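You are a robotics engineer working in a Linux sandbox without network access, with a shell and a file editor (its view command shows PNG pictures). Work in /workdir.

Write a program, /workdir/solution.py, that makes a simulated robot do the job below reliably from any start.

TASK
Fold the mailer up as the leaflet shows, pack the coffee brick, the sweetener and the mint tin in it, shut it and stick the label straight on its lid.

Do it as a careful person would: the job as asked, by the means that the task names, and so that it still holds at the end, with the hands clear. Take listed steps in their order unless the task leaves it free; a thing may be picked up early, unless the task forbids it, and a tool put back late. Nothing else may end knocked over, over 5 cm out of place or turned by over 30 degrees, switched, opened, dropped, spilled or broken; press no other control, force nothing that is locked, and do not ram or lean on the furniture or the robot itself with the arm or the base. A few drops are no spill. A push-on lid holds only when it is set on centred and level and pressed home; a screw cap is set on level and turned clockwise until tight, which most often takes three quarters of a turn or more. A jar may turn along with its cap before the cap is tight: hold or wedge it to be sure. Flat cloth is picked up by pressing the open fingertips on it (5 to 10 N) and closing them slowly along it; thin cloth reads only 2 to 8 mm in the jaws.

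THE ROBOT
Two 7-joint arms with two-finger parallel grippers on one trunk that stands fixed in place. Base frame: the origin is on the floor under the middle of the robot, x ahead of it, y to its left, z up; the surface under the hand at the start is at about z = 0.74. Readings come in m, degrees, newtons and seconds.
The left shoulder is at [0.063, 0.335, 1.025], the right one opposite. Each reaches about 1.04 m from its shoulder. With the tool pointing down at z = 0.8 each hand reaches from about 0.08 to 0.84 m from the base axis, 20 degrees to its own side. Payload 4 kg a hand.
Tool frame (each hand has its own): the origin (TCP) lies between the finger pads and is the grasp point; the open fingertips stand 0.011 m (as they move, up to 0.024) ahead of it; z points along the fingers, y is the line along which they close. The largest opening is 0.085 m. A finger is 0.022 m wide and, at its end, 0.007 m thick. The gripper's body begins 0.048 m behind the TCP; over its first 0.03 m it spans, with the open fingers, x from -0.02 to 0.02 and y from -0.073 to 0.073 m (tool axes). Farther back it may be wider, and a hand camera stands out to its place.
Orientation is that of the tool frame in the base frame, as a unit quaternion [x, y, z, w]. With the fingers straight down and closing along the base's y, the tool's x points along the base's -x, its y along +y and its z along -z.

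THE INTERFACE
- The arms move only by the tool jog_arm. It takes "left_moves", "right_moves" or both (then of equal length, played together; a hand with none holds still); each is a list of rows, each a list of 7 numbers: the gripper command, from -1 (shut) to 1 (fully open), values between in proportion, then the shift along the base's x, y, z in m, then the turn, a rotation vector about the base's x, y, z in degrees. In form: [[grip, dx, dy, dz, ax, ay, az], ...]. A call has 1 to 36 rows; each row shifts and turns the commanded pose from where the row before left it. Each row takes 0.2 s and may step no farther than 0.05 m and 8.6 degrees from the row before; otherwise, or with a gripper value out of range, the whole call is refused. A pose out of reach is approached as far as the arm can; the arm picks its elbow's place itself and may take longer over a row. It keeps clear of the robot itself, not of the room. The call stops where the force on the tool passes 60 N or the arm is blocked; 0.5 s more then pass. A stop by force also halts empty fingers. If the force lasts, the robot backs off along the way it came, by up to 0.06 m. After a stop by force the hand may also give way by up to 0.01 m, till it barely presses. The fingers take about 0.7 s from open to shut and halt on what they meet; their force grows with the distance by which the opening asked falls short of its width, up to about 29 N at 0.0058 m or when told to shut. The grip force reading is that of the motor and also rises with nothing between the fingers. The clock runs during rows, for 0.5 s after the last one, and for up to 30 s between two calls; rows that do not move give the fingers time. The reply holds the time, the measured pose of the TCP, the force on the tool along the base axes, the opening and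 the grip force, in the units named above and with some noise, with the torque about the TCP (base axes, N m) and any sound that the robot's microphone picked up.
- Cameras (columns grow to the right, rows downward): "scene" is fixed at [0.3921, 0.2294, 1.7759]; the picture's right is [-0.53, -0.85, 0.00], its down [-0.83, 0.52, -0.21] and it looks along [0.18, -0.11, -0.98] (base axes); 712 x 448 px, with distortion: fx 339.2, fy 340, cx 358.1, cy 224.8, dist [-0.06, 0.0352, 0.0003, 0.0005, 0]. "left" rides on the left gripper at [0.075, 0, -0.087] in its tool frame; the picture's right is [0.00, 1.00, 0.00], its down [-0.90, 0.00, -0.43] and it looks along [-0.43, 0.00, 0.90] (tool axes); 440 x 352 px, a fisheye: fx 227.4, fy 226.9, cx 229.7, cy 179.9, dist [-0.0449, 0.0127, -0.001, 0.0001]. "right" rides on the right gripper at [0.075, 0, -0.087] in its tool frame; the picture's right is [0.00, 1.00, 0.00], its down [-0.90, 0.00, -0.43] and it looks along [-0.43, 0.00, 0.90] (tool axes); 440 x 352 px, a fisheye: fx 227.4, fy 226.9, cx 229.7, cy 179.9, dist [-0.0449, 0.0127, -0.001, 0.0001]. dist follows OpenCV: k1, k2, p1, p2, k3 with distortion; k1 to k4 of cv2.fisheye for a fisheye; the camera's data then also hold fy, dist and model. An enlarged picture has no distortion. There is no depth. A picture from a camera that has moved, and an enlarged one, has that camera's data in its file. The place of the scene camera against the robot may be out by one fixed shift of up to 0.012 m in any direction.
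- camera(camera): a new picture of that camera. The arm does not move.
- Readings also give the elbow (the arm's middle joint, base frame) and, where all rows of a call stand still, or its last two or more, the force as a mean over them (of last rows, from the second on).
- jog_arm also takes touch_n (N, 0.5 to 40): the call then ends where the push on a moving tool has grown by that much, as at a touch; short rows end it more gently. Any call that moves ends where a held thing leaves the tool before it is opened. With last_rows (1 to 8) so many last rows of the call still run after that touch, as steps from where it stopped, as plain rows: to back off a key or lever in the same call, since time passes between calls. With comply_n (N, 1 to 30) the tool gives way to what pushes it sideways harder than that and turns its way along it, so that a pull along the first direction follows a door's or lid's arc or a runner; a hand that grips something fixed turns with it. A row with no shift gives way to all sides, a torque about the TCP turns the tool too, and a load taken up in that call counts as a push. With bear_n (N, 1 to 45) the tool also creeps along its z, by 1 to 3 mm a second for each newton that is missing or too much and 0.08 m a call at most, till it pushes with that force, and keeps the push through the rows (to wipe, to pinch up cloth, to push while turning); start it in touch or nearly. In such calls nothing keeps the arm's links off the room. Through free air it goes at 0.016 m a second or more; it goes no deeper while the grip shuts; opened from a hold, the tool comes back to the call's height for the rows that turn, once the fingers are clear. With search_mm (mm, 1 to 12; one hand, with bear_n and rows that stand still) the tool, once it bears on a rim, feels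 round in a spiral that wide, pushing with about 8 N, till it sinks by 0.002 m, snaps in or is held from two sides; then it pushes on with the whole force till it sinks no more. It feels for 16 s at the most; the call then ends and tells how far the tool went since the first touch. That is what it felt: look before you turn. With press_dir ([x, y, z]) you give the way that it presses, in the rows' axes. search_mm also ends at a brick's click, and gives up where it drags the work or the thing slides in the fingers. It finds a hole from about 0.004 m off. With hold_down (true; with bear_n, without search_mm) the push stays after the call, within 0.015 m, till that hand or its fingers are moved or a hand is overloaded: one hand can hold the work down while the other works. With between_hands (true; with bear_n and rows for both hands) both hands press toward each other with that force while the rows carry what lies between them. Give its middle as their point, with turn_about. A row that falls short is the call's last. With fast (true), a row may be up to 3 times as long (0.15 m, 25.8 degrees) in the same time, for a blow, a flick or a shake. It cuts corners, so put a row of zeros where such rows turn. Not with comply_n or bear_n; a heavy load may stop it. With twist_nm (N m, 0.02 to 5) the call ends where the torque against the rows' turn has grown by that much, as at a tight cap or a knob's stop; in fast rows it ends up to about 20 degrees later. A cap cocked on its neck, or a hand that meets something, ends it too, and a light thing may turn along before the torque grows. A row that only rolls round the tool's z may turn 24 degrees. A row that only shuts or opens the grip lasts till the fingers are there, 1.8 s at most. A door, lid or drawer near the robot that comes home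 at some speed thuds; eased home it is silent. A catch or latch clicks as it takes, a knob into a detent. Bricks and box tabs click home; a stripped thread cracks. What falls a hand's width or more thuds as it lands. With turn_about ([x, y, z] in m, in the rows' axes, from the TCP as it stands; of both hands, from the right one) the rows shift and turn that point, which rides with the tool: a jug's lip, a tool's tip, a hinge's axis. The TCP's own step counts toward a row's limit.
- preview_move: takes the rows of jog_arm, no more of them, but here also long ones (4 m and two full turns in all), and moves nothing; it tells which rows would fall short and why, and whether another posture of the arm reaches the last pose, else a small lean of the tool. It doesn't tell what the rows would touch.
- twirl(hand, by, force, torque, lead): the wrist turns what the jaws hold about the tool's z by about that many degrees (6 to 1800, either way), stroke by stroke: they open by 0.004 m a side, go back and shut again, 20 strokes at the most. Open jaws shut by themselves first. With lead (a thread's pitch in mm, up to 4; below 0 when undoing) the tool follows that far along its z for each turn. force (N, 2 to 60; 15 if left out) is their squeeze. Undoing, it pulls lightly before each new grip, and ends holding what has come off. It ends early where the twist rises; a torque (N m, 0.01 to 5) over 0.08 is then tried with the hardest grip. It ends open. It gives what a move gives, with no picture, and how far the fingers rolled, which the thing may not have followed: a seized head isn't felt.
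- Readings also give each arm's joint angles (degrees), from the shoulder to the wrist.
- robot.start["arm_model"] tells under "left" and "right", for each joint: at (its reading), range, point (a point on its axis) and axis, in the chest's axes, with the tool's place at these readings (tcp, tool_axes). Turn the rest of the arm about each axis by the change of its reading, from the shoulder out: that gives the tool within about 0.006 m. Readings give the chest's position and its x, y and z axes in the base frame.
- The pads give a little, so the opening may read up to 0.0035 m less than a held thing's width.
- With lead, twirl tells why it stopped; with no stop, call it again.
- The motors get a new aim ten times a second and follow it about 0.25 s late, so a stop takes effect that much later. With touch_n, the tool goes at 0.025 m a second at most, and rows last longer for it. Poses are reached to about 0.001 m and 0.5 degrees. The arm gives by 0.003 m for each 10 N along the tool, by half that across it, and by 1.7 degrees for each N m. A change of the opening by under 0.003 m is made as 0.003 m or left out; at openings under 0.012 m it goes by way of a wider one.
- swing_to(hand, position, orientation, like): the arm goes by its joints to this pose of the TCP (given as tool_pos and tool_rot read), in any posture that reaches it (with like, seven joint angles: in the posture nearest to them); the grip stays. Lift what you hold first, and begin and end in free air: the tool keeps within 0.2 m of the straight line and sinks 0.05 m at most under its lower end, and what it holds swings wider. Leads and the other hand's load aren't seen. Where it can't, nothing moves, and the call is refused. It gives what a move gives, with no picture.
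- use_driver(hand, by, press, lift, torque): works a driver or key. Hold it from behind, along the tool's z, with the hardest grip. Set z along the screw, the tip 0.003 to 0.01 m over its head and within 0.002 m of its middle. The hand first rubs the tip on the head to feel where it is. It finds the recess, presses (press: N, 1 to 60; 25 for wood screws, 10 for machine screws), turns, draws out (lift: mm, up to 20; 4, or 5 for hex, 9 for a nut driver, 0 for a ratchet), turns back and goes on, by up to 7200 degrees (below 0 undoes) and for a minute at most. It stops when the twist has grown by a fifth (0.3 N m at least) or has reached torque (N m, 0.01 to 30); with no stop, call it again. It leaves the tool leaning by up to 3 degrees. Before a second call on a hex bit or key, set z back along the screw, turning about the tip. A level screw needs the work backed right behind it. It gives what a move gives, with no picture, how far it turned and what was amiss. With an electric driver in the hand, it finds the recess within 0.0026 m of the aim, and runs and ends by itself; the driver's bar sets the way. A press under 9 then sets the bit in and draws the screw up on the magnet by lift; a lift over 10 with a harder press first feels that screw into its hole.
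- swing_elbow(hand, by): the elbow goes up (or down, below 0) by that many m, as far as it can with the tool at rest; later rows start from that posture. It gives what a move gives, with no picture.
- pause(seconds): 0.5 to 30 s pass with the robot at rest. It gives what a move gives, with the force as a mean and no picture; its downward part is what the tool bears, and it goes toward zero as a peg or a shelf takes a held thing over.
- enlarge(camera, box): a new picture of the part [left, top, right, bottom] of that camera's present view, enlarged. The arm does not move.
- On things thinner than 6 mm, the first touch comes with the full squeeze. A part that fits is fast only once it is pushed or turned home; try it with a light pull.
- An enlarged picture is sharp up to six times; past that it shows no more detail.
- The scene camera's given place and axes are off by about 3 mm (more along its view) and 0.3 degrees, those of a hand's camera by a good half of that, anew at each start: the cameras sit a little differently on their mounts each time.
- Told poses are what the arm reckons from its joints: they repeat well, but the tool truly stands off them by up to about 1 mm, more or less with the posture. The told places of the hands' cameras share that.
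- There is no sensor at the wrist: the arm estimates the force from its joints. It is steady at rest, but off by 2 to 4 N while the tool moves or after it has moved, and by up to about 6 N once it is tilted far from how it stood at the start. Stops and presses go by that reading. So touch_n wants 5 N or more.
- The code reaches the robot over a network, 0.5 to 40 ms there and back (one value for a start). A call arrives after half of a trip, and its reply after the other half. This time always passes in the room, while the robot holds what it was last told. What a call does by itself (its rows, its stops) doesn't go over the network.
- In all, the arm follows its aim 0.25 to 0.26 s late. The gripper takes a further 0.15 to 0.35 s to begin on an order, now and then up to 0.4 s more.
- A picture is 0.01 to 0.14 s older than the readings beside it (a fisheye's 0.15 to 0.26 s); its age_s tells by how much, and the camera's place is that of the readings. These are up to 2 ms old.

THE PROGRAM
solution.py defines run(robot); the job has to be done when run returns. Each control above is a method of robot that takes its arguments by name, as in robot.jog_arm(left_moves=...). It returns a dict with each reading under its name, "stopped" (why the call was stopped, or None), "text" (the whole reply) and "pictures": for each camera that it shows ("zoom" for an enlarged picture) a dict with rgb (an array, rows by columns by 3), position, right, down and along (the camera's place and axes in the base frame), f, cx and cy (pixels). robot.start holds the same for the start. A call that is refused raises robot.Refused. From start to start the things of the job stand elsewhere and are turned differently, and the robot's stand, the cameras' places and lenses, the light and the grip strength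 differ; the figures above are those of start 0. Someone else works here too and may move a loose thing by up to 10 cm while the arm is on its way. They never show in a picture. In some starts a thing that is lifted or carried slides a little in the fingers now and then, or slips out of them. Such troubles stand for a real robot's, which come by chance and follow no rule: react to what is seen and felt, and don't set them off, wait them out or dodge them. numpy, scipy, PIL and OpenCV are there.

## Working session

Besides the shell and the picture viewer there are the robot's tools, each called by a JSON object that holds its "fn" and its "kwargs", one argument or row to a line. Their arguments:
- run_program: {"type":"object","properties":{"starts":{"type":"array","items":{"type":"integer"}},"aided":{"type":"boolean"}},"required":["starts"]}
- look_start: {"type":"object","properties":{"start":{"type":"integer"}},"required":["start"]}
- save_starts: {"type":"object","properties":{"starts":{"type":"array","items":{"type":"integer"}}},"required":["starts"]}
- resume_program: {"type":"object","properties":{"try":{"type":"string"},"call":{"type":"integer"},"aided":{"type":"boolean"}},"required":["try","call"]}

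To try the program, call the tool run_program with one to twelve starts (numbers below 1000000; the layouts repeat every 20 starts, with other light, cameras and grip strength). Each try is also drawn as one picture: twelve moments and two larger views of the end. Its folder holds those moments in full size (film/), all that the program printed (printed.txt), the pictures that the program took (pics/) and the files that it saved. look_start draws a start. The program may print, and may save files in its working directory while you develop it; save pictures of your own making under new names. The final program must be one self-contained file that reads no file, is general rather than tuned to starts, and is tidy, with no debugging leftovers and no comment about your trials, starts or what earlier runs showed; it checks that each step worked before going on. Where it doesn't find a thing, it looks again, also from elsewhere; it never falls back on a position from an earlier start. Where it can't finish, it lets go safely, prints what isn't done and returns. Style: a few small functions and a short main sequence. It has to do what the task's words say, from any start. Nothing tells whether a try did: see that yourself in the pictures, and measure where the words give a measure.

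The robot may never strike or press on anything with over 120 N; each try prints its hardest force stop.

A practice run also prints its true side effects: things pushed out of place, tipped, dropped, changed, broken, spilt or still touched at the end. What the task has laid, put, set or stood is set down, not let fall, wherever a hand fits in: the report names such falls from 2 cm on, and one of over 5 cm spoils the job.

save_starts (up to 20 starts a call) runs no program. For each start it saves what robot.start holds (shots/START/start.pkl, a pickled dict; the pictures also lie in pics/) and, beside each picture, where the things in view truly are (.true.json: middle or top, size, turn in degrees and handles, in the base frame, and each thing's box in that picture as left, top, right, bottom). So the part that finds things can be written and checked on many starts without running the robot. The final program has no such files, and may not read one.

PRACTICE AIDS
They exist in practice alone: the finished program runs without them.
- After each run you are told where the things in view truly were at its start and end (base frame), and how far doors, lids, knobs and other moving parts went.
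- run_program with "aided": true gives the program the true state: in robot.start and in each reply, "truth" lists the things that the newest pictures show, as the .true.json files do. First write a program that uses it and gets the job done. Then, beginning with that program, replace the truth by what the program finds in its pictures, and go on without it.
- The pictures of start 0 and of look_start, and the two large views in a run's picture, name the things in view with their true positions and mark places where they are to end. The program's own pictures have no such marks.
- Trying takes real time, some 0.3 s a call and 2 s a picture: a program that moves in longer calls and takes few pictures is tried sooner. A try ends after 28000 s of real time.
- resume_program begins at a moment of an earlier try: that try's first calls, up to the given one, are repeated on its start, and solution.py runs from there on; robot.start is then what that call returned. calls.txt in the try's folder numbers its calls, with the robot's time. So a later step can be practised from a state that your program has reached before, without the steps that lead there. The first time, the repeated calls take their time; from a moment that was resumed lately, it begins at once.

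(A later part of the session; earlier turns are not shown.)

```bash
cd /workdir && wc -l src/*.py && cat src/a_base.py src/b_vision.py
```

```text
   82 src/a_base.py
  226 src/b_vision.py
  318 src/c_arms.py
  830 src/d_steps.py
  111 src/z_debug.py
 1567 total
"""Fold a mailer, pack three goods in it, shut it and stick a label on its lid.

Lengths are in mm and heights are over the table. The mailer's frame has its origin in the middle
of the floor, x to the right and y toward the lid. A hand's moves are written for the right hand
and mirrored for the left one, so a positive x is always that hand's own side.
"""
import contextlib
import itertools
import re
import time

import cv2
import numpy as np
from scipy import ndimage
from scipy.spatial.transform import Rotation

TABLE = np.array([0.0, 0.0, 740.0])
X, Y, Z = np.eye(3)
SQUARE = -90.0  # yaw of a mailer whose front wall faces the robot
TRIES = 3


class Unfinished(Exception):
    """The job cannot go on."""


class Blocked(Exception):
    """A move was stopped by something in its way."""


# ---------------------------------------------------------------- geometry

def sin(angle):
    return np.sin(np.radians(angle))


def cos(angle):
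    return np.cos(np.radians(angle))


def wrap(angle):
    return (angle + 180) % 360 - 180


def bearing(vector):
    return np.degrees(np.arctan2(vector[1], vector[0]))


def unit(vector):
    return np.asarray(vector, float) / np.linalg.norm(vector)


def turn(rotation_vector):
    return Rotation.from_rotvec(rotation_vector, degrees=True).as_matrix()


def tool(along, camera):
    """Tool axes with the fingers pointing along one way and the camera on the given side."""
    z = unit(along)
    x = unit(camera - z * np.dot(camera, z))
    return np.column_stack([x, np.cross(z, x), z])


def grid(xs, ys, z=0.0):
    return np.stack(np.meshgrid(xs, ys, [z], indexing="ij"), -1)[:, :, 0].astype(float)


class Frame:
    """A place and a turn on the table."""

    def __init__(self, x, y, yaw, scale=1.0):
        self.x, self.y, self.yaw, self.scale = x, y, yaw, scale
        self.origin = np.array([x, y, 0.0])
        self.axes = turn(Z * yaw)

    def to_base(self, points):
        return self.origin + self.scale * np.asarray(points, float) @ self.axes.T

    def from_base(self, points):
        return (np.asarray(points, float) - self.origin) @ self.axes / self.scale


# ---------------------------------------------------------------- vision

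def outline(*chains, low=0.0, high=2.4, sides=(1,)):
    """Samples (x, y, low z, high z, outward x, outward y) of edges that run anticlockwise."""
    samples = []
    for chain, side in itertools.product(chains, sides):
        for start, end in zip(np.array(chain[:-1], float), np.array(chain[1:], float)):
            along, count = unit(end - start), max(1, int(np.linalg.norm(end - start) / 6))
            for x, y in np.linspace(start, end, count + 2)[1:-1]:
                samples.append((side * x, y, low, high, side * along[1], -along[0]))
    return np.array(samples)


def rectangle(length, width):
    return np.array([(-1, -1), (1, -1), (1, 1), (-1, 1), (-1, -1)]) * (length / 2, width / 2)


BOTH = (1, -1)
PANEL = ([(180, -64), (246, -61)], [(249, -47), (249, -23)], [(246, -21), (246, 21)],
         [(249, 23), (249, 47)], [(246, 61), (180, 64)])
PANELS = outline(*PANEL, sides=BOTH)
FLAT_FRONT = outline([(12, -135), (100, -135), (137, -131.5), (162, -118), (162, -72)], sides=BOTH)
FLAT_LID = outline([(162, 72), (162, 118), (137, 131.5)],
                   [(118, 147), (135, 165), (152, 193), (152, 238), (92.5, 258.5)], sides=BOTH)
FLAT_FLAP = outline([(87.5, 270), (87.5, 303)], [(62, 328.5), (0, 328.5)], sides=BOTH)
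BLANK = np.vstack([PANELS, FLAT_FRONT, FLAT_LID, FLAT_FLAP])
FRONT_WALL = outline([(12, -67.7), (98, -67.7)], high=69.7, sides=BOTH)
BACK_WALL = outline([(92, 67.7), (0, 67.7)], high=71.3, sides=BOTH)
INNER_FOOT = [(180.5, -60), (180.5, 60)]
SIDE_WALL = [(104.4, -66), (104.4, 66)]
LABEL_TOP = 75.0
LABEL_EDGES = rectangle(95, 95)
LABEL = outline(LABEL_EDGES, low=LABEL_TOP, high=LABEL_TOP)
FEEDER = outline([(60, -24), (60, 95), (-60, 95), (-60, -24)], high=LABEL_TOP)  # in the label's frame
PLAN_STEP = 4.0
PLAN = grid(np.arange(100, 1100, PLAN_STEP), np.arange(-640, 640, PLAN_STEP))
SURE = 0.35  # the support or score from which a fit is trusted
BLUE, BROWN = 0.3, 0.68  # on the card layer, the table lies under the one and card over the other
GOODS = {  # length, width, and how much a warmth and a greenness look like it (1 is fully)
    "coffee brick": (82, 48, lambda warm, green: (warm > 0.6) * (-green - 0.03) / 0.2),
    "sweetener": (76, 46, lambda warm, green: (warm > 0.75) * (green - 0.05) / 0.18),
    "mint tin": (51, 51, lambda warm, green: (warm < 0.6) * (green - 0.05) / 0.3),
}


class Picture:
    """A camera's picture as layers of light and of colour, measured from the table's blue."""

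    def __init__(self, data):
        self.data = data
        self.position = 1000 * np.array(data["position"]) - TABLE
        self.axes = np.array([data["right"], data["down"], data["along"]], float)
        smooth = cv2.GaussianBlur(np.asarray(data["rgb"], np.float32), (0, 0), 0.8) + 8
        red, _, blue = np.moveaxis(np.log(smooth), -1, 0)
        layers = {"light": np.minimum(red, blue), "card": red - blue}
        red, green, blue = np.moveaxis(np.log(-np.log(1 - smooth / 265)), -1, 0)  # highlights unbleached
        layers.update(warm=red - blue, green=green - (red + blue) / 2)
        table = layers["card"] < np.percentile(layers["card"][::4, ::4], 15)
        self.layers = {name: layer - np.median(layer[table]) for name, layer in layers.items()}
        self.layers["card"] /= np.clip(np.percentile(self.layers["card"][::4, ::4], 88), 0.45, 0.72)

    def correct(self, seen, true):
        """Move the camera so that what it saw at one frame lies at the other."""
        self.position = true.to_base(seen.from_base(self.position))
        self.axes = self.axes @ seen.axes @ true.axes.T
        return self

    def hide(self, centres, radius):
        """Blank out what lies behind balls of this radius."""
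        for centre, u, v in zip(centres, *np.nan_to_num(self.pixels(centres), nan=-1e4)):
            size = self.data["f"] * radius / np.linalg.norm(centre - self.position)
            for layer in self.layers.values():
                cv2.circle(layer, (int(u), int(v)), int(size), np.nan, cv2.FILLED)

    def pixels(self, points):
        x, y, z = np.moveaxis((points - self.position) @ self.axes.T, -1, 0)
        z = np.where(z > 1, z, np.nan)
        u, v, k = x / z, y / z, self.data.get("dist")
        r2 = u * u + v * v + 1e-12
        if self.data.get("model") == "fisheye":
            t = np.arctan(np.sqrt(r2))
            stretch = t * np.polyval([k[3], k[2], k[1], k[0], 1], t * t) / np.sqrt(r2)
            u, v = u * stretch, v * stretch
        elif k is not None:
            stretch = np.polyval([k[4], k[1], k[0], 1], r2)
            u, v = (u * stretch + 2 * k[2] * u * v + k[3] * (r2 + 2 * u * u),
                    v * stretch + 2 * k[3] * u * v + k[2] * (r2 + 2 * v * v))
        return (self.data["f"] * u + self.data["cx"] - 0.5,
                self.data.get("fy", self.data["f"]) * v + self.data["cy"] - 0.5)

    def sample(self, layer, points):
        """The layer's values where the points show; NaN outside the picture."""
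        u, v = np.nan_to_num(self.pixels(points), nan=-9)
        return ndimage.map_coordinates(self.layers[layer], [v, u], order=1, cval=np.nan)


def silhouette(picture, frame, edges):
    """The edges as points and normals in the frame: a wall's foot from outside, else its top."""
    normals = np.column_stack([edges[:, 4:], np.zeros(len(edges))])
    points = edges[:, :3].copy()
    inside = np.sum((frame.from_base(picture.position) - points) * normals, 1) < 0
    points[inside, 2] = edges[inside, 3]
    known = np.isfinite(points[:, 2])
    return points[known], normals[known]


def edge_offsets(picture, layer, points, normals, reach):
    """How far out along each normal the thing's edge shows; NaN where it does not."""
    steps = np.arange(-reach - 4, reach + 4.1, 0.5)
    profile = picture.sample(layer, points[:, None] + steps[:, None] * normals[:, None])
    slope = np.nan_to_num(ndimage.gaussian_filter1d(profile, 2.0, order=1, mode="nearest"))
    best, rows = 8 + slope[:, 8:-8].argmin(1), np.arange(len(points))
    inner, outer = profile[rows, best - 8], profile[rows, best + 8]
    if layer == "card":
        found = (inner > 0.55) & (outer < np.minimum(0.7, inner - 0.3))
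    else:
        found = inner - outer > 0.15
    return np.where(found & (np.abs(steps[best]) < reach), steps[best], np.nan)


def fit_edges(pictures, layer, edges, frame, free_scale=False):
    """The nearby frame that fits the pictures, and how well they pin its weaker direction (1 is well)."""
    prior = np.diag([0.3, 0.3, 1e3, 2e3 if free_scale else 1e12])
    for reach in (14, 7, 4):
        rows, offsets = [], []
        for picture in pictures:
            p, n = silhouette(picture, frame, edges)
            offsets.append(edge_offsets(picture, layer, frame.to_base(p), n @ frame.axes.T, reach))
            rows.append(np.column_stack([n[:, :2], np.cross(p, n)[:, 2], np.sum(p * n, 1)]))
        rows, offsets = np.vstack(rows), np.concatenate(offsets)
        rows, offsets = rows[np.isfinite(offsets)], offsets[np.isfinite(offsets)]
        step = np.zeros(4)
        for width in np.geomspace(reach, 1.5, 6):
            weighted = rows.T / (1 + ((offsets - rows @ step) / width) ** 2) ** 2
            step = np.linalg.solve(weighted @ rows + prior, weighted @ offsets)
        x, y, _ = frame.to_base([step[0], step[1], 0])
        frame = Frame(x, y, frame.yaw + np.degrees(step[2]), frame.scale + step[3])
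    normals = rows[np.abs(offsets - rows @ step) < 2, :2]
    seen, known = (np.linalg.eigvalsh(each.T @ each)[0] for each in (normals, edges[:, 4:]))
    return frame, seen / known


def search(picture, plan, points, weights, centres, yaws):
    """The frame at which weighted points score most on a plan view of the picture, and that score."""
    plan, eye, best = np.nan_to_num(plan), picture.position, (None, -np.inf)
    centres = centres.reshape(-1, 1, 3)
    stretch = (eye[2] / (eye[2] - points[:, 2]))[:, None]
    for yaw in yaws:
        ground = eye[:2] + (centres + points @ turn(Z * yaw).T - eye)[..., :2] * stretch
        cells = np.rint((ground - PLAN[0, 0, :2]) / PLAN_STEP).astype(int)
        scores = plan.take(cells[..., 0] * plan.shape[1] + cells[..., 1], mode="clip") @ weights
        if scores.max() > best[1]:
            best = (Frame(*centres[scores.argmax(), 0, :2], yaw), scores.max())
    return best


def search_card(picture, edges, guess, spread, swing):
    """A rough frame of the mailer within so many mm and degrees of a guess."""
    points, normals = silhouette(picture, guess, edges[::1 + len(edges) // 100])
    plan = np.clip((picture.sample("card", PLAN) - 0.45) / 0.25, -1, 1)
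    weights = np.repeat([1.0, -1.0], len(points))
    for step, margin in ((12, 12), (3, 5)):
        span = np.arange(-spread, spread + 1, step)
        yaws = guess.yaw + np.arange(-swing, swing + 0.1, step / 3)
        probes = np.vstack([points - margin * normals, points + margin * normals])
        guess, _ = search(picture, plan, probes, weights, grid(guess.x + span, guess.y + span), yaws)
        spread, swing = 15, 5
    return guess


def search_square(picture, centres):
    """A rough frame of the label, as a white square whose turn is known to a quarter."""
    points, normals = silhouette(picture, Frame(0, 0, 0), LABEL[::2])
    probes = np.vstack([points - 7 * normals, points + 7 * normals])
    weights = np.repeat([1.0, -1.0], len(points))
    plan = ndimage.grey_closing(np.nan_to_num(picture.sample("light", PLAN)), size=3).clip(-0.2, 0.4)
    rough, _ = search(picture, plan, probes, weights, centres, np.arange(0, 90, 6))
    span = np.arange(-12, 13, 2)
    return search(picture, plan, probes, weights, grid(rough.x + span, rough.y + span),
                  rough.yaw + np.arange(-8, 9, 2))[0]


def search_label(pictures, centres):
    """The label's frame, with y toward the dark feeder's body; None if it does not show."""
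    def feeder_fit(frame):
        steps = []
        for picture in pictures:
            points, normals = silhouette(picture, frame, FEEDER)
            inner, outer = (picture.sample("light", frame.to_base(points + margin * normals))
                            for margin in (-6, 6))
            steps.append(np.clip(outer - inner, -0.3, 0.3) * (inner < 0))
        return np.nansum(steps)

    fits = [fit_edges([each], "light", LABEL, search_square(each, centres)) for each in pictures]
    label, support = max(fits, key=lambda fit: fit[1])
    turns = [Frame(label.x, label.y, wrap(label.yaw + 90 * quarter)) for quarter in range(4)]
    return max(turns, key=feeder_fit) if support > SURE else None


def find_good(pictures, name, centres):
    """The frame of a good near one of the centres, x along its length; None if it does not show."""
    length, width, likeness = GOODS[name]
    edges, span, fits = outline(rectangle(length, width), low=15, high=15), np.arange(-9, 10, 1.5), []
    for picture in pictures:
        warm, green = (np.nan_to_num(picture.sample(layer, PLAN)) for layer in ("warm", "green"))
        plan = ndimage.grey_closing(likeness(warm, green).clip(0, 1), size=5) + 0.15 * (warm > 0.3)
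        points, normals = silhouette(picture, Frame(0, 0, 0), edges)
        probes = np.vstack([points * (0.5, 0.5, 1), points - 3 * normals, points + 6 * normals])
        weights = np.repeat([0.5, 0.5, -1], len(points)) / len(points)
        rough, _ = search(picture, plan, probes[::2], weights[::2], centres, np.arange(0, 180, 20))
        fits.append(search(picture, plan, probes, weights, grid(rough.x + span, rough.y + span),
                           rough.yaw + np.arange(-16, 17)))
    good, score = max(fits, key=lambda fit: fit[1])
    return good if score > SURE else None


def table_depth(picture):
    """Where the free table begins and ends in front of the robot."""
    table = picture.sample("card", PLAN) < BLUE
    table = ndimage.binary_opening(table, np.ones((3, 3)))
    xs, ys = PLAN[:, 0, 0], PLAN[0, :, 1]
    near = xs[np.argmax(table[:, (ys > -400) & (ys < 300)].mean(1) > 0.12)]
    ends = xs[::-1][table[::-1, (ys > -150) & (ys < 100)].argmax(0)]
    return near, np.percentile(ends, 30)
```

```bash
cd /workdir && cat src/c_arms.py
```

```text
# ---------------------------------------------------------------- arms

TIP = 23.5  # from the TCP to the shut fingertips
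ROW_TIME, MAX_ROWS, ROW_TURN = 0.2, 36, 8.4
FAST = 225  # mm a second
DOWN, OUT, AHEAD = -Z, X, Y
UPRIGHT = (DOWN, OUT)  # a tool's way along the fingers, and its camera's side
PARK = np.array([400.0, -380.0, 270.0])


def pose_of(tip, axes):
    """A pose as tip, tilt from straight down and the camera's bearing: fit to interpolate."""
    axis = np.cross(DOWN, axes[:, 2]) + 1e-12
    tilt = unit(axis) * np.degrees(np.arctan2(np.linalg.norm(axis), -axes[2, 2]))
    return np.array([*tip, *tilt, bearing(turn(-tilt) @ axes[:, 0])])


def axes_of(pose):
    return turn(pose[3:6]) @ tool(DOWN, np.array([cos(pose[6]), sin(pose[6]), 0]))


def tcp_of(pose):
    """The TCP in the base frame, in metres."""
    return (pose[:3] + TABLE - TIP * axes_of(pose)[:, 2]) / 1000


class Hand:
    """One hand: what it reads, where it is told to be, and the poses that it has yet to pass."""

    def __init__(self, job, name, side):
        self.job, self.name, self.side = job, name, side
        self.mirror = np.array([side, 1.0, 1.0])
        self.shoulder = np.array([63.0, -335.0 * side, 285.0])
        self.gap, self.holds, self.queue, self.aim = self.opening, None, [], None
        self.sync()

    def reading(self, key):
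        return np.array(self.job.readings[f"{self.name}_{key}"], float)

    @property
    def opening(self):
        return 1000 * float(self.reading("opening"))

    @property
    def force(self):
        """The force on the tool along the hand's own axes of the mailer."""
        return self.reading("contact_force") @ self.job.box.axes * self.mirror

    @property
    def pose(self):
        axes = Rotation.from_quat(self.reading("tool_rot")).as_matrix()
        return pose_of(1000 * self.reading("tool_pos") - TABLE + TIP * axes[:, 2], axes)

    @property
    def where(self):
        return self.job.box.from_base(self.pose[:3]) * self.mirror

    @property
    def goal(self):
        return self.queue[-1][0] if self.queue else self.aim

    def wrist(self, pose):
        """The wrist as seen from the shoulder."""
        return pose[:3] - 334 * axes_of(pose)[:, 2] - self.shoulder

    def forearm(self):
        """Points along the arm from the elbow to the gripper's body."""
        pose, elbow = self.pose, 1000 * self.reading("elbow") - TABLE
        wrist, body = (pose[:3] - back * axes_of(pose)[:, 2] for back in (334, 150))
        return np.vstack([np.linspace(elbow, wrist, 12), np.linspace(wrist, body, 8)])

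    def roll(self, pose):
        """How far the last joint has to be from the middle of its range."""
        return wrap(pose[6] - bearing(self.wrist(pose)))

    def leaning(self, tip):
        """The way for the fingers to point: down, and outward as far as the arm's length asks."""
        out = (tip - self.shoulder) * (1, 1, 0)
        return DOWN + unit(out) * np.clip((np.hypot(np.linalg.norm(out), tip[2] + 49) - 705) / 250, 0, 0.5)

    def sync(self):
        """Take the measured pose as the one that the next rows start from."""
        pose = self.pose
        wound = bearing(self.wrist(pose)) + self.side * self.reading("joint angles")[6]
        pose[6] = wound + wrap(pose[6] - wound)
        self.aim = pose

    def steps(self, start, end, speed):
        turning = np.linalg.norm(end[3:6] - start[3:6]) + abs(end[6] - start[6])
        count = max(1, np.linalg.norm(end[:3] - start[:3]) / (speed * ROW_TIME), turning / ROW_TURN)
        return list(np.linspace(start, end, int(np.ceil(count - 1e-6)) + 1)[1:])

    def reach(self, tip, axes, gap=None, speed=150, wait=0):
        """Queue a move to a pose in the base frame, rolling the way that the last joint allows."""
        start, end = self.goal, pose_of(tip, axes)
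        if abs(wrap(end[6] - start[6])) < 45:
            end[6] = start[6] + wrap(end[6] - start[6])
        else:
            end[6] = bearing(self.wrist(end)) + self.roll(end)
        self.gap = self.gap if gap is None else gap
        self.queue += [(pose, self.gap) for pose in self.steps(start, end, speed) + [end] * wait]
        return self

    def to(self, point, facing=None, gap=None, speed=150, wait=0):
        """Queue a move to a point in the hand's own axes of the mailer."""
        box, axes = self.job.box, axes_of(self.goal)
        if facing is not None:
            axes = box.axes @ tool(*(self.mirror * way for way in facing))
        return self.reach(box.to_base(self.mirror * point), axes, gap, speed, wait)

    def path(self, points, speed=150, wait=0):
        for point in points:
            self.to(point, speed=speed)
        return self.wait(wait)

    def wait(self, rows):
        self.queue += [(self.goal, self.gap)] * rows
        return self

    def grip(self, gap, wait=2):
        self.gap = gap
        return self.wait(1 + wait)

    def rise(self, height, speed=150):
        """Queue a move straight up to at least this height."""
        x, y, z = self.goal[:3]
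        return self.reach((x, y, max(z, height)), axes_of(self.goal), speed=speed)

    def release(self):
        """Queue taking the hand off what it holds down."""
        if self.holds is not None:
            self.holds = None
            self.reach(self.pose[:3] + 2 * Z, axes_of(self.aim), speed=80).rise(120)
        return self

    def give_way(self, other):
        """Queue waiting till the other hand has left the mailer."""
        over = [np.linalg.norm((pose[:3] - self.job.box.origin)[:2]) < 130 for pose, _ in other.queue]
        return self.wait(sum(over) - len(self.queue))

    def park(self):
        """Queue going to the side, out of the scene camera's view of the work."""
        self.release().rise(150)
        return self.reach(PARK * (1, self.side, 1), tool(DOWN, -self.side * Y), speed=FAST)

    def rows(self, count):
        """The next queued poses as rows of jog_arm; a hand that runs out stands still."""
        self.wait(count - len(self.queue))
        poses, rows = [self.aim] + [pose for pose, _ in self.queue], []
        for last, pose, (_, gap) in zip(poses, poses[1:count + 1], self.queue):
            spin = Rotation.from_matrix(axes_of(pose) @ axes_of(last).T).as_rotvec(degrees=True)
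            row = [np.clip(gap / 42.5 - 1, -1, 1), *(tcp_of(pose) - tcp_of(last)), *spin]
            rows.append([round(float(value), 7) for value in row])
        return rows

    def resume(self, done):
        """After a call that ended early, queue the rest of the way from where the hand stands."""
        rest = self.queue[done:]
        self.sync()
        self.queue = [(step, gap) for pose, gap in rest[:1] for step in self.steps(self.aim, pose, FAST)]
        self.queue += rest[1:]

    def swing(self, tip, axes, like=None):
        """Go to a pose by the joints, which may change the arm's posture."""
        pose = pose_of(tip, axes)
        if like is None:
            like = [self.side * bearing(self.wrist(pose)), 40, 0, 85, 0, 55, self.side * self.roll(pose)]
        self.job.go()
        try:
            reply = self.job.call("swing_to", hand=self.name, position=tcp_of(pose).tolist(),
                                  orientation=Rotation.from_matrix(axes).as_quat().tolist(),
                                  like=[float(angle) for angle in like])
        except self.job.robot.Refused as refusal:
            raise Blocked(str(refusal)) from refusal
        self.sync()
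        if reply["stopped"]:
            raise Blocked(reply["stopped"])

    def settle(self):
        """Make sure that a free hand stands where it was told to, its elbow up and no joint flipped."""
        if abs(np.prod(sin(self.reading("joint angles")[1:3]))) > 0.25:
            self.job.call("swing_elbow", hand=self.name, by=0.3)
        aim, pose, joints = self.aim, self.pose, self.reading("joint angles")
        off = np.linalg.norm(pose[:3] - aim[:3])
        askew = np.degrees(Rotation.from_matrix(axes_of(pose) @ axes_of(aim).T).magnitude())
        if off > 2 or askew > 1.5:
            self.sync()
        if off > 30 or askew > 8 or abs(joints[2]) > 100 or joints[5] < 0:
            self.unwind()
            self.reach((*aim[:2], max(150, aim[2])), axes_of(aim), speed=FAST).reach(aim[:3], axes_of(aim))
            self.job.go()

    def unwind(self):
        """Go as near to the parking place as the joints allow, and swing into the usual posture there."""
        parked = self.park().goal
        with contextlib.suppress(Blocked):
            self.job.go()
        self.swing(parked[:3], axes_of(parked))


class Job:
    """The robot and what it knows of the table."""

    def __init__(self, robot):
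        self.robot, self.readings = robot, dict(robot.start)
        self.scene = Picture(robot.start["pictures"]["scene"])
        self.correction = (Frame(0, 0, 0), Frame(0, 0, 0))  # of the scene camera's place
        self.box, self.edges, self.goods, self.packed = Frame(0, 0, SQUARE), BLANK, {}, {}
        self.label = self.near = self.far = None
        self.pictures, self.clicks, self.calibrated, self.walls = [], 0, False, set()
        self.left, self.right = self.hands = Hand(self, "left", -1), Hand(self, "right", 1)

    def other(self, hand):
        return self.left if hand is self.right else self.right

    def call(self, control, **arguments):
        reply = getattr(self.robot, control)(**arguments)
        self.readings.update(reply)
        self.clicks += sum(line.count("click") for line in re.findall("heard:.*", reply["text"]))
        return reply

    def go(self, **options):
        """Play the queued moves of both hands together, going on after harmless breaks."""
        breaks = 0
        while hands := [hand for hand in self.hands if hand.queue]:
            count = min(MAX_ROWS, max(len(hand.queue) for hand in hands))
            moves = {f"{hand.name}_moves": hand.rows(count) for hand in hands}
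            reply = self.call("jog_arm", **moves, **options)
            let_go = re.search(r"row (\d+).*left the tool", reply["stopped"] or "")
            short = re.search(r"out of reach.*?row (\d+)", reply["text"])
            breaks += bool(let_go or short)
            if reply["stopped"] and not let_go or breaks > 8:
                for hand in self.hands:
                    hand.resume(len(hand.queue))
                raise Blocked(reply["stopped"] or "out of reach")
            for hand in hands:
                if let_go or short:
                    hand.resume(int(let_go.group(1)) - 1 if let_go else int(short.group(1)))
                else:
                    hand.aim, hand.queue = hand.queue[count - 1][0], hand.queue[count:]
            for hand in self.hands:
                if hand.holds and hand.force[2] < 10 and not hand.queue:
                    if not (let_go or short):
                        raise Blocked("the hold on the mailer is lost")
                    hand.wait(1).resume(0)

    def bear(self, hand, newtons, way):
        """Play a hand's queued moves while it pushes along a way of its own axes."""
        self.go(bear_n=newtons, press_dir=(self.box.axes @ (hand.mirror * way)).tolist())
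        hand.sync()

    def stand(self):
        """Finish the queued moves and let the cameras catch up."""
        self.go()
        for hand in self.hands:
            if hand.holds is None:
                hand.settle()
        time.sleep(0.25)

    def picture(self, camera):
        picture = Picture(self.call("camera", camera=camera)["pictures"][camera])
        return picture.correct(*self.correction) if camera == "scene" else picture

    def close_up(self, centre, radius):
        """An enlarged scene picture of the table round a point."""
        u, v = self.scene.pixels(np.asarray(centre) + grid((-radius, radius), (-radius, radius)))
        height, width = self.scene.layers["light"].shape
        box = np.clip([u.min(), v.min(), u.max(), v.max()], 0, [width, height, width, height])
        reply = self.call("enlarge", camera="scene", box=[int(edge) for edge in box])
        picture = Picture(reply["pictures"]["zoom"]).correct(*self.correction)
        for hand in self.hands:
            picture.hide(hand.forearm(), 65)
        return picture

    def glance(self):
        """Take a picture of the mailer with each camera."""
        self.stand()
        self.pictures = [self.close_up(self.box.to_base((0, 60, 0)), 260),
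                         self.picture("left"), self.picture("right")]

    def look(self, *more_edges):
        """Find the mailer again; False if it has moved. One that is held and hidden has not."""
        self.glance()
        edges, held = np.vstack([self.edges, *more_edges]), any(hand.holds for hand in self.hands)
        box, support = fit_edges(self.pictures, "card", edges, self.box)
        if support < SURE and not held:
            rough = search_card(self.picture("scene"), edges, self.box, 120, 24)
            box, support = max((box, support), fit_edges(self.pictures, "card", edges, rough),
                               key=lambda fit: fit[1])
        if support < SURE / 2:
            if held:
                return True
            raise Blocked("the mailer does not show")
        moved = np.linalg.norm(box.origin - self.box.origin) > 25
        self.box = box
        return not moved

    def sees_past(self, *points):
        """Whether the last look showed the table through these points, or at least no card."""
        values = [picture.sample("card", self.box.to_base(points)) for picture in self.pictures]
        return (any(np.mean(seen < BLUE) >= 0.5 for seen in values)
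                or not any(np.mean(seen > BROWN) >= 0.5 for seen in values))

    def withdraw(self):
        """Let go of the card, lift the hands off the work, the holding one last, and park them."""
        order = sorted(self.hands, key=lambda hand: hand.holds is not None)
        for hand in order:
            hand.queue, hand.holds = [], None
        for hand in order:
            if hand.opening > 1.2:
                hand.grip(max(70, hand.opening))
            hand.rise(290, speed=100)
            with contextlib.suppress(Blocked):
                self.go()
        for hand in self.hands:
            hand.unwind()
```

```bash
cd /workdir && cat src/d_steps.py | head -420
```

```text
# ---------------------------------------------------------------- placing the mailer

BLANK_AREA = [(-250, 250, -68, 68), (-195, 195, -135, 135), (-152, 152, 135, 260), (-90, 90, 260, 330)]
RIGHT_AREA = [(-250, 250, -68, 68), (-162, 162, -135, 135)]
LEFT_AREA = [(-250, 105, -68, 68), (-162, 105, -135, 135)]
FLAP_ROOM = [(-60, 130, 260, 400)]  # what the hands need round the card
RIGHT_ROOM = [(0, 290, -145, 145), (0, 215, -160, 160)]
LEFT_ROOM = [(-300, 195, -55, 55), (-215, 0, -160, 160)]
ACROSS = np.arange(-130, 141, 5)  # the ys at which both hands can work on the mailer
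MIDDLE = np.array([0.0, 58.0, 0.0])  # of the smallest circle round the flat blank
NOTCH = np.array([173.3, 74.3, 0.0])  # a fingertip in the corner between an ear and a side wall


def survey(job):
    """Park the hands and find the table's edges, the blank, the label and the goods."""
    for hand in job.hands:
        hand.park().grip(0, wait=0)
    job.stand()
    scene = job.picture("scene")
    job.near, job.far = table_depth(scene)
    job.box = search_card(scene, BLANK, Frame(job.near + 200, 0, 0), 228, 180)
    job.look()
    job.far = max(job.far, job.box.to_base(BLANK[:, :3])[:, 0].max())
    locate_label(job, scene, job.pictures[2])
    find_goods(job, scene, job.pictures[1])
    return True


def locate_label(job, *pictures):
    """Search for the label in these pictures, and then in new ones from other places."""
    centres = grid(np.arange(job.near, job.far, 8), np.arange(-560, -100, 8))
    places = [(300, -480, 270), (560, -330, 240), (400, -150, 270)]
    while (label := search_label(pictures, centres)) is None:
        if not places:
            raise Unfinished("the label does not show")
        job.right.reach(places.pop(0), tool(DOWN, -Y), speed=FAST)
        job.stand()
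        pictures = job.picture("scene"), job.picture("right")
    job.label = label


def find_goods(job, *pictures):
    """Note where the unpacked goods lie, on the left of the feeder, and tell which of them show."""
    centres = grid(np.arange(job.near, job.far + 30, 10), np.arange(job.label.y + 130, 560, 10))
    found = {name: find_good(pictures, name, centres) for name in GOODS if name not in job.packed}
    found = {name: good for name, good in found.items() if good}
    job.goods.update(found)
    return found


def crowding(job, frame, area):
    """How deep the goods, and above all the feeder, would lie in rectangles round a frame."""
    def depths(points, radius):
        x, y, _ = frame.from_base(np.reshape(points, (-1, 3))).T
        gaps = np.min([np.max([x0 - x, x - x1, y0 - y, y - y1], 0) for x0, x1, y0, y1 in area], 0)
        return np.maximum(0, radius - gaps)

    goods = [good.origin for good in job.goods.values()]
    return 20 * depths(job.label.to_base(FEEDER[::2, :3]), 18).max() + depths(goods, 45).sum()


def between(start, end, part):
    """A frame on the way from one to another; the shift is over before a long turn is."""
    yaw = start.yaw + part * (end.yaw - start.yaw)
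    shift = min(1.0, part * (1 + abs(end.yaw - start.yaw) / 40))
    middle = (1 - shift) * start.to_base(MIDDLE) + shift * end.to_base(MIDDLE)
    x, y, _ = middle - turn(Z * yaw) @ MIDDLE
    return Frame(x, y, yaw)


def free_place(job, xs, ys, area, room=()):
    """The square place that disturbs the least, on the way there and once there."""
    yaw = job.box.yaw + (SQUARE - job.box.yaw + 270) % 360 - 270
    stops = 5 + int(abs(yaw - job.box.yaw) / 8)

    def cost(place):
        way = [between(job.box, place, part) for part in np.linspace(0, 1, stops)[1:-1]]
        swept = np.max([crowding(job, frame, area) for frame in way])
        distance = np.linalg.norm(place.origin - job.box.origin)
        return crowding(job, place, [*area, *room]) + swept / 2 + distance / 15

    return min((Frame(x, y, yaw) for x in xs for y in ys), key=cost)


def lies_at(job, place, distance, angle):
    return np.linalg.norm(job.box.origin - place.origin) < distance and abs(job.box.yaw - place.yaw) < angle


def flap_line(job):
    """How far out the flat blank lies while its flap is within reach, and the ys that it may have."""
    x = max(job.near + 20, np.clip(job.far - 405, 350, 400))
    return x, np.arange(-120, 31 + 1.8 * max(0, 400 - x), 5)


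def calibrate(job):
    """Correct the scene camera's place by how the hand cameras see the flat blank."""
    seen, support = fit_edges(job.pictures[:1], "card", BLANK, job.box, free_scale=True)
    true, hand_support = fit_edges(job.pictures[1:], "card", BLANK, job.box)
    if min(support, hand_support) > 0.25 and not job.calibrated:
        job.correction, job.box, job.calibrated = (seen, true), true, True


def cage_grip(job, place):
    """The hands' notches that allow the most of the turn to a place, and that part of the turn."""
    wanted, options = place.yaw - job.box.yaw, []
    for signs in itertools.product((1, -1), (1, -1), (1,)):
        notches = {job.left: np.array(signs), job.right: np.array(signs) * (-1, -1, 1)}
        angle = wrap(job.box.yaw + bearing(NOTCH * signs))
        turned = np.clip(wanted, min(0, 15 - angle), max(0, 165 - angle))
        stretch = max(np.linalg.norm((job.box.to_base(NOTCH * sign) - hand.shoulder)[:2])
                      for hand, sign in notches.items())
        cost = abs(wanted - turned) + abs(angle + turned / 2 - 90) / 10 + 3 * max(0, stretch - 700)
        if 10 < angle < 170:
            options.append((cost, notches, turned / wanted if wanted else 1.0))
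    return min(options, key=lambda option: option[0])[1:]


def cage_camera(job, hand, sign, end):
    """The side for a caging hand's camera: outside, unless the last joint cannot follow the turn so."""
    first, last = (pose_of(frame.to_base(NOTCH * sign), frame.axes @ tool(DOWN, X * sign))
                   for frame in (job.box, end))
    rolled = end.yaw - job.box.yaw - wrap(bearing(hand.wrist(last)) - bearing(hand.wrist(first)))
    midway = wrap(hand.roll(first) + rolled / 2)
    return X * sign * (1 if abs(midway) < max(90, 140 - abs(rolled) / 2) else -1)


def slide_blank(job):
    """Cage the flat blank between two fingertips and slide it square before the robot."""
    x = job.near + (125 if job.near > 260 else 175)
    place = free_place(job, [x], ACROSS, BLANK_AREA)
    if job.calibrated and lies_at(job, place, 15, 4):
        return True
    notches, part = cage_grip(job, place)
    end = between(job.box, place, part)
    cameras = {hand: cage_camera(job, hand, sign, end) for hand, sign in notches.items()}

    def cage(frame, play, height, speed):
        for hand, sign in notches.items():
            tip = frame.to_base((NOTCH + (play, play, height)) * sign)
            hand.reach(tip, tool(hand.leaning(tip), frame.axes @ cameras[hand]), 0, speed)

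    cage(job.box, 9, 110, FAST)
    if not job.look():
        return False
    calibrate(job)
    cage(job.box, 9, 10, 150)
    job.go()
    cage(job.box, 9, -0.7, 30)
    cage(job.box, -2.5, -0.7, 30)
    job.go()
    count = int(np.linalg.norm(place.origin - job.box.origin) / 10 + abs(place.yaw - job.box.yaw) / 3)
    for frame in [between(job.box, place, step) for step in np.linspace(0, part, count + 2)[1:]]:
        cage(frame, -2.5, -0.7, FAST)
    job.go()
    job.box = frame
    for play, height in ((-2.5, 0.5), (9, 1), (9, 110)):
        cage(job.box, play, height, 120)
    job.look()
    return lies_at(job, place, 15, 4)


def pinches_card(hand):
    return 1.2 < hand.opening < 6.5


def carry(job, hand, place):
    """Take the mailer by its front wall and draw it over the table to a place."""
    other = job.other(hand).park()
    hand.release()
    if lies_at(job, place, 12, 2.5):
        job.go()
        return True
    hand.rise(130).give_way(other).to((45, -68, 140), UPRIGHT, 60, FAST)
    if not job.look():
        return False
    hand.to((45, -67, 35)).grip(0)
    job.go()
    held = pinches_card(hand)
    if held:
        job.box = place
        hand.to((45, -66.5, 35), UPRIGHT, speed=90, wait=1)
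    hand.grip(60, wait=1).rise(130)
    job.go()
    return held


def place_for_flap(job):
    x, ys = flap_line(job)
    return carry(job, job.left, free_place(job, [x], ys, BLANK_AREA, FLAP_ROOM))


def place_for_side(job, hand):
    xs = max(470, job.near + 120) + np.array([0, 30])
    space = (RIGHT_AREA, RIGHT_ROOM) if hand is job.right else (LEFT_AREA, LEFT_ROOM)
    find_goods(job, job.picture("scene"))
    return carry(job, job.other(hand), free_place(job, xs, ACROSS, *space))


def place_for_lid(job):
    yaw = job.box.yaw + wrap(SQUARE - job.box.yaw)
    return carry(job, job.right, Frame(max(510, job.near + 130), 30, yaw))


def place_for_label(job):
    """Push the shut mailer out by its front wall if it has come too near for the right arm."""
    hand = job.left
    if job.box.x > 500:
        return True
    hand.to((0, -105, 140), (DOWN, AHEAD), 70, FAST)
    if not job.look():
        return False
    hand.to((0, -105, 25)).to((0, 515 - job.box.x - 78.7, 25), speed=60, wait=1)
    job.box = Frame(515, job.box.y, job.box.yaw)
    hand.to((0, -105, 25)).rise(140)
    job.look()
    return job.box.x > 500


# ---------------------------------------------------------------- folding

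ON_FLOOR = (25, -5, 9), (-0.6, 0, -1)
ON_WALL = (101.5, -15, 63), (-0.62, 0, -1), 60, (8, 0)


def hold(job, hand, spot, along, gap=0, pull=(0, 0)):
    """Look at the mailer and hold it down at a spot, unless this hand does so already."""
    if hand.holds == spot:
        job.stand()
        return
    hand.release().to(np.add(spot, (30, 0, 110 - spot[2] / 2)), (along, OUT), gap, FAST)
    if not job.look():
        raise Blocked("the mailer has been moved")
    hand.path([np.add(spot, (0, 0, 45)), np.add(spot, (0, 0, 5))])
    job.go()
    free, aim = hand.force, np.add(spot, (1, -2, -16))
    hand.holds = spot
    hand.to(aim, speed=45, wait=1)
    job.go()
    hand.to(aim + (hand.force - free - (*pull, 32)) / (1.5, 1.5, 1.8), speed=45)
    job.go()


def pry(job, hand, edge, way, span, rise, newtons, lead=0):
    """Push on a free edge that lies `span` out from its crease, and raise it by friction."""
    start = np.array([*edge, 0.0]) + 17.3 * way
    hand.path([start + lead * way + 50 * Z, start + lead * way + 6 * Z, start + 4 * Z])
    hand.path([start - Z, start - 10 * way - Z], speed=30, wait=1)
    job.go()
    hand.wait(5)
    for z in np.linspace(0, rise, 5)[1:]:
        hand.to(start - (10 + span - np.sqrt(span ** 2 - z ** 2)) * way + z * Z, speed=20)
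    job.bear(hand, newtons, -way)


def stand_up(job, hand, edge, way, span):
    """Pry a flat panel twice, as the first time only softens its crease, and push it upright."""
    pry(job, hand, edge, way, span, span / 2, 14)
    hand.to(hand.where + 25 * way, wait=1)
    job.go()
    hand.sync()
    pry(job, hand, edge, way, span, span * 0.67, 12)
    hand.path([hand.where - 15 * way + 3 * Z, (*edge, span * 0.73) - (span - 12) * way], speed=60)
    job.go()
    hand.sync()


def behind(x, hinge, way, angle, radius):
    """Where a fingertip's side touches the back of a panel that is raised about a crease along x."""
    out = 11.3 + radius * cos(angle) + 1.2 * sin(angle)
    return x, hinge + way * out, 1.2 + radius * sin(angle) - 1.2 * cos(angle)


def crease_front_wall(job):
    """Raise the front wall and bend it far over, so that it springs back upright."""
    hand = job.left
    hand.to((25, -152, 110), (DOWN, AHEAD), 0, FAST)
    hold(job, job.right, (0, 45, 9), (-0.7, -0.1, -1), pull=(0, 3))
    stand_up(job, hand, (25, -135), -Y, 68.5)
    arc = [behind(x, -66.5, -1, angle, 52) for x, angle in ((50, 90), (70, 105), (70, 120), (70, 140))]
    hand.path(arc, 100).to(behind(70, -66.5, -1, 160, 52), speed=60, wait=25)
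    hand.path(arc[::-1] + [(50, -110, 50), (50, -130, 140)])
    job.edges = np.vstack([PANELS, FLAT_LID, FLAT_FLAP])
    job.look()
    return job.sees_past((-80, -110, 0), (-40, -110, 0), (40, -110, 0), (80, -110, 0))


def crease_flap(job):
    """Stand the tuck flap up, to serve as a handle for the lid."""
    hand = job.right
    hand.to((45, 335, 130), ((-0.36, 0, -1), AHEAD), 0, FAST)
    hold(job, job.left, (20, 180, 9), (-0.7, 0, -1), pull=(0, -3))
    stand_up(job, hand, (45, 328.5), Y, 63.5)
    arc = [behind(65, 265, 1, angle, 49) for angle in (90, 105, 120, 135)]
    hand.path(arc, 100, wait=4).path(arc[-2::-1] + [(65, 305, 50), (65, 305, 130)])
    job.edges = np.vstack([PANELS, FLAT_LID])
    job.look()
    return job.sees_past((-50, 322, 0), (-20, 322, 0), (20, 322, 0), (50, 322, 0))


def raise_lid(job):
    """Pinch the flap and swing the lid and the back wall up by it."""
    hand = job.right

    def swing_up(*angles):
        for lid, flap in angles:
            way = np.array([0, cos(flap), sin(flap)])
            point = (30, 66.5 + 198.5 * cos(lid), 1.2 + 198.5 * sin(lid)) + 35 * way
            hand.to(point, (-way, OUT), speed=110)

    hand.to((30, 275, 120), ((0, 0.18, -1), OUT), 85)
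    hold(job, job.left, (200, 20, 9), (-0.6, 0, -1))
    hand.to((30, 275, 25)).grip(0).to((30, 263, 35), wait=2)
    job.go()
    if not pinches_card(hand):
        hand.grip(85).rise(120)
        return False
    swing_up((10, 100), (20, 100), (35, 100), (50, 100), (70, 100), (90, 103), (110, 112), (122, 115))
    hand.wait(15)
    swing_up((105, 105), (90, 92))
    hand.grip(85, wait=1).to((30, 95, 295)).to((20, 250, 290), ((-0.2, 0, -1), AHEAD), 0, FAST)
    job.edges = PANELS
    job.look()
    return job.sees_past((-80, 255, 0), (-50, 255, 0), (50, 255, 0), (80, 255, 0))


def crease_back_wall(job):
    """Push the back wall far over the floor, so that it springs back upright with the lid."""
    hand = job.right
    hand.to((20, 250, 290), ((-0.2, 0, -1), AHEAD), 0, FAST)
    hold(job, job.left, (200, 20, 9), (-0.6, 0, -1))
    way_in = [(75, 130), (90, 130), (105, 130), (120, 130), (122, 90), (124, 52)]
    hand.to((20, 250, 130), speed=FAST).to((20, 160, 125))
    hand.path([behind(20, 66.5, 1, *place) for place in way_in], 120)
    hand.path([behind(20, 66.5, 1, angle, 52) for angle in (140, 152, 160, 165)], 30, wait=25)
    hand.path([behind(20, 66.5, 1, angle, 52) for angle in (140, 120, 100)], 120)
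    hand.path([(20, 140, 60), (200, 170, 200)])
    job.look()
    return job.sees_past((0, 130, 0), (40, 130, 0), (80, 130, 0))


def fold_ears(job, hand):
    """Bend the two ears of one side far inward, so that they rest along the floor's edge."""
    def facing(end, angle):
        """The back ear is started low, by the fingertip, or its wall would tip it onto the card."""
        back = -np.interp(angle, (90, 135), (0.75, 0.55)), np.interp(angle, (20, 70), (0, 0.35)), -1
        return back if end > 0 else (-0.45, -0.2, -1), OUT

    def sweep(end, angles, speed):
        for angle in angles:
            off = 11 + 4 * sin(angle)
            x, y = 100 + 50 * cos(angle) + off * sin(angle), 69 - 50 * sin(angle) + off * cos(angle)
            hand.to((x, end * y, 14), facing(end, angle), speed=speed)

    hand.to((230, -30, 130), UPRIGHT, 0, FAST)
    hold(job, job.other(hand), *ON_FLOOR)
    for end in (-1, 1):
        hand.to((200, end * 30, 110), facing(end, 0))
        hand.path([(190, end * 135 - 5, 110), (144, end * 135 - 5, 14)])
        sweep(end, (-20, 0, 30, 60, 90, 110, 135, 162), 85)
        hand.wait(9)
        sweep(end, (135, 110, 90, 70), 110)
        hand.path([(150, end * 10, 40), (190, end * 10, 110)], 110)
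    hand.to((200, 0, 130), UPRIGHT)
    job.look()
    side = hand.side
    return all(job.sees_past(*[(side * x, end * y, 35) for x, y in ((135, 78), (135, 88), (150, 90))])
               for end in (-1, 1))


def square_walls(job, hand):
    """Nudge the front and the back wall upright, so that the side wall can close over the ears."""
    hold(job, job.other(hand), *ON_FLOOR)
    hand.to((200, -60, 120), ((-0.3, 0, -1), OUT)).path([(75, -115, 110), (75, -115, 50)])
    hand.to((75, -72, 50), speed=60, wait=3).path([(75, -115, 50), (75, -115, 120)])
    way_round = [(250, -20, 180), (220, 143, 180), (65, 143, 180)]
    hand.path(way_round, FAST).to((65, 58, 180), speed=70, wait=3).to((65, 143, 180))
    hand.path(way_round[1::-1], FAST)
    job.go()
    return True


def crease_inner_wall(job, hand):
    """Raise the inner wall's end and bend it over onto the outer wall."""
    hand.to((263, -8, 110), UPRIGHT, 0, FAST)
    hold(job, job.other(hand), *ON_FLOOR)
    pry(job, hand, (246, -8), X, 74, 47, 10)
    hand.path([hand.where - 15 * X, (195, -20, 45), (175, -20, 40), (135, -20, 40)], 60, wait=7)
    hand.path([(200, -20, 45), (235, -20, 45), (235, -20, 110)])
    job.edges = np.vstack([FRONT_WALL, side_edges(job, job.other(hand))])
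    job.look(outline(INNER_FOOT, high=np.nan, sides=(hand.side,)))
    return job.sees_past(*[(hand.side * 232, y, 0) for y in (-45, -25, 25, 45)])


def side_edges(job, hand):
    """What shows of one side: its flat panels, or its wall once that stands."""
    if hand in job.walls:
        return outline(SIDE_WALL, high=71.5, sides=(hand.side,))
    return outline(*PANEL, sides=(hand.side,))


def raise_outer_wall(job, hand):
    """Raise the outer wall against the ears."""
    hand.to((232, -18, 110), UPRIGHT, 0, FAST)
    hold(job, job.other(hand), *ON_FLOOR)
    pry(job, hand, (180, -18), X, 74, 48, 10, lead=35)
    hand.path([hand.where - 15 * X, (116, -18, 50)], 60, wait=7).path([(190, -18, 50), (230, -18, 120)])
    job.glance()
    return job.sees_past(*[(hand.side * 168, y, 0) for y in (-50, -25, 25, 50)])


def roll_inner_wall(job, hand):
    """Take both walls between the fingers, roll the inner one down and click its tabs home."""
    def straddle(wall, radius, offset, lean, gap, speed=60):
        finger = (103.2, 1.2) + radius * np.array([cos(wall), sin(wall)])
        finger += offset * np.array([-sin(wall), cos(wall)])
        x, z = finger + gap / 2 * np.array([-cos(lean), sin(lean)])
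        hand.to((x, 0, z), (turn(Y * lean) @ (0, 0.4, -1), AHEAD), gap, speed)

    hold(job, job.other(hand), *ON_FLOOR)
    straddle(50, 110, -12, 50, 50, speed=150)
```

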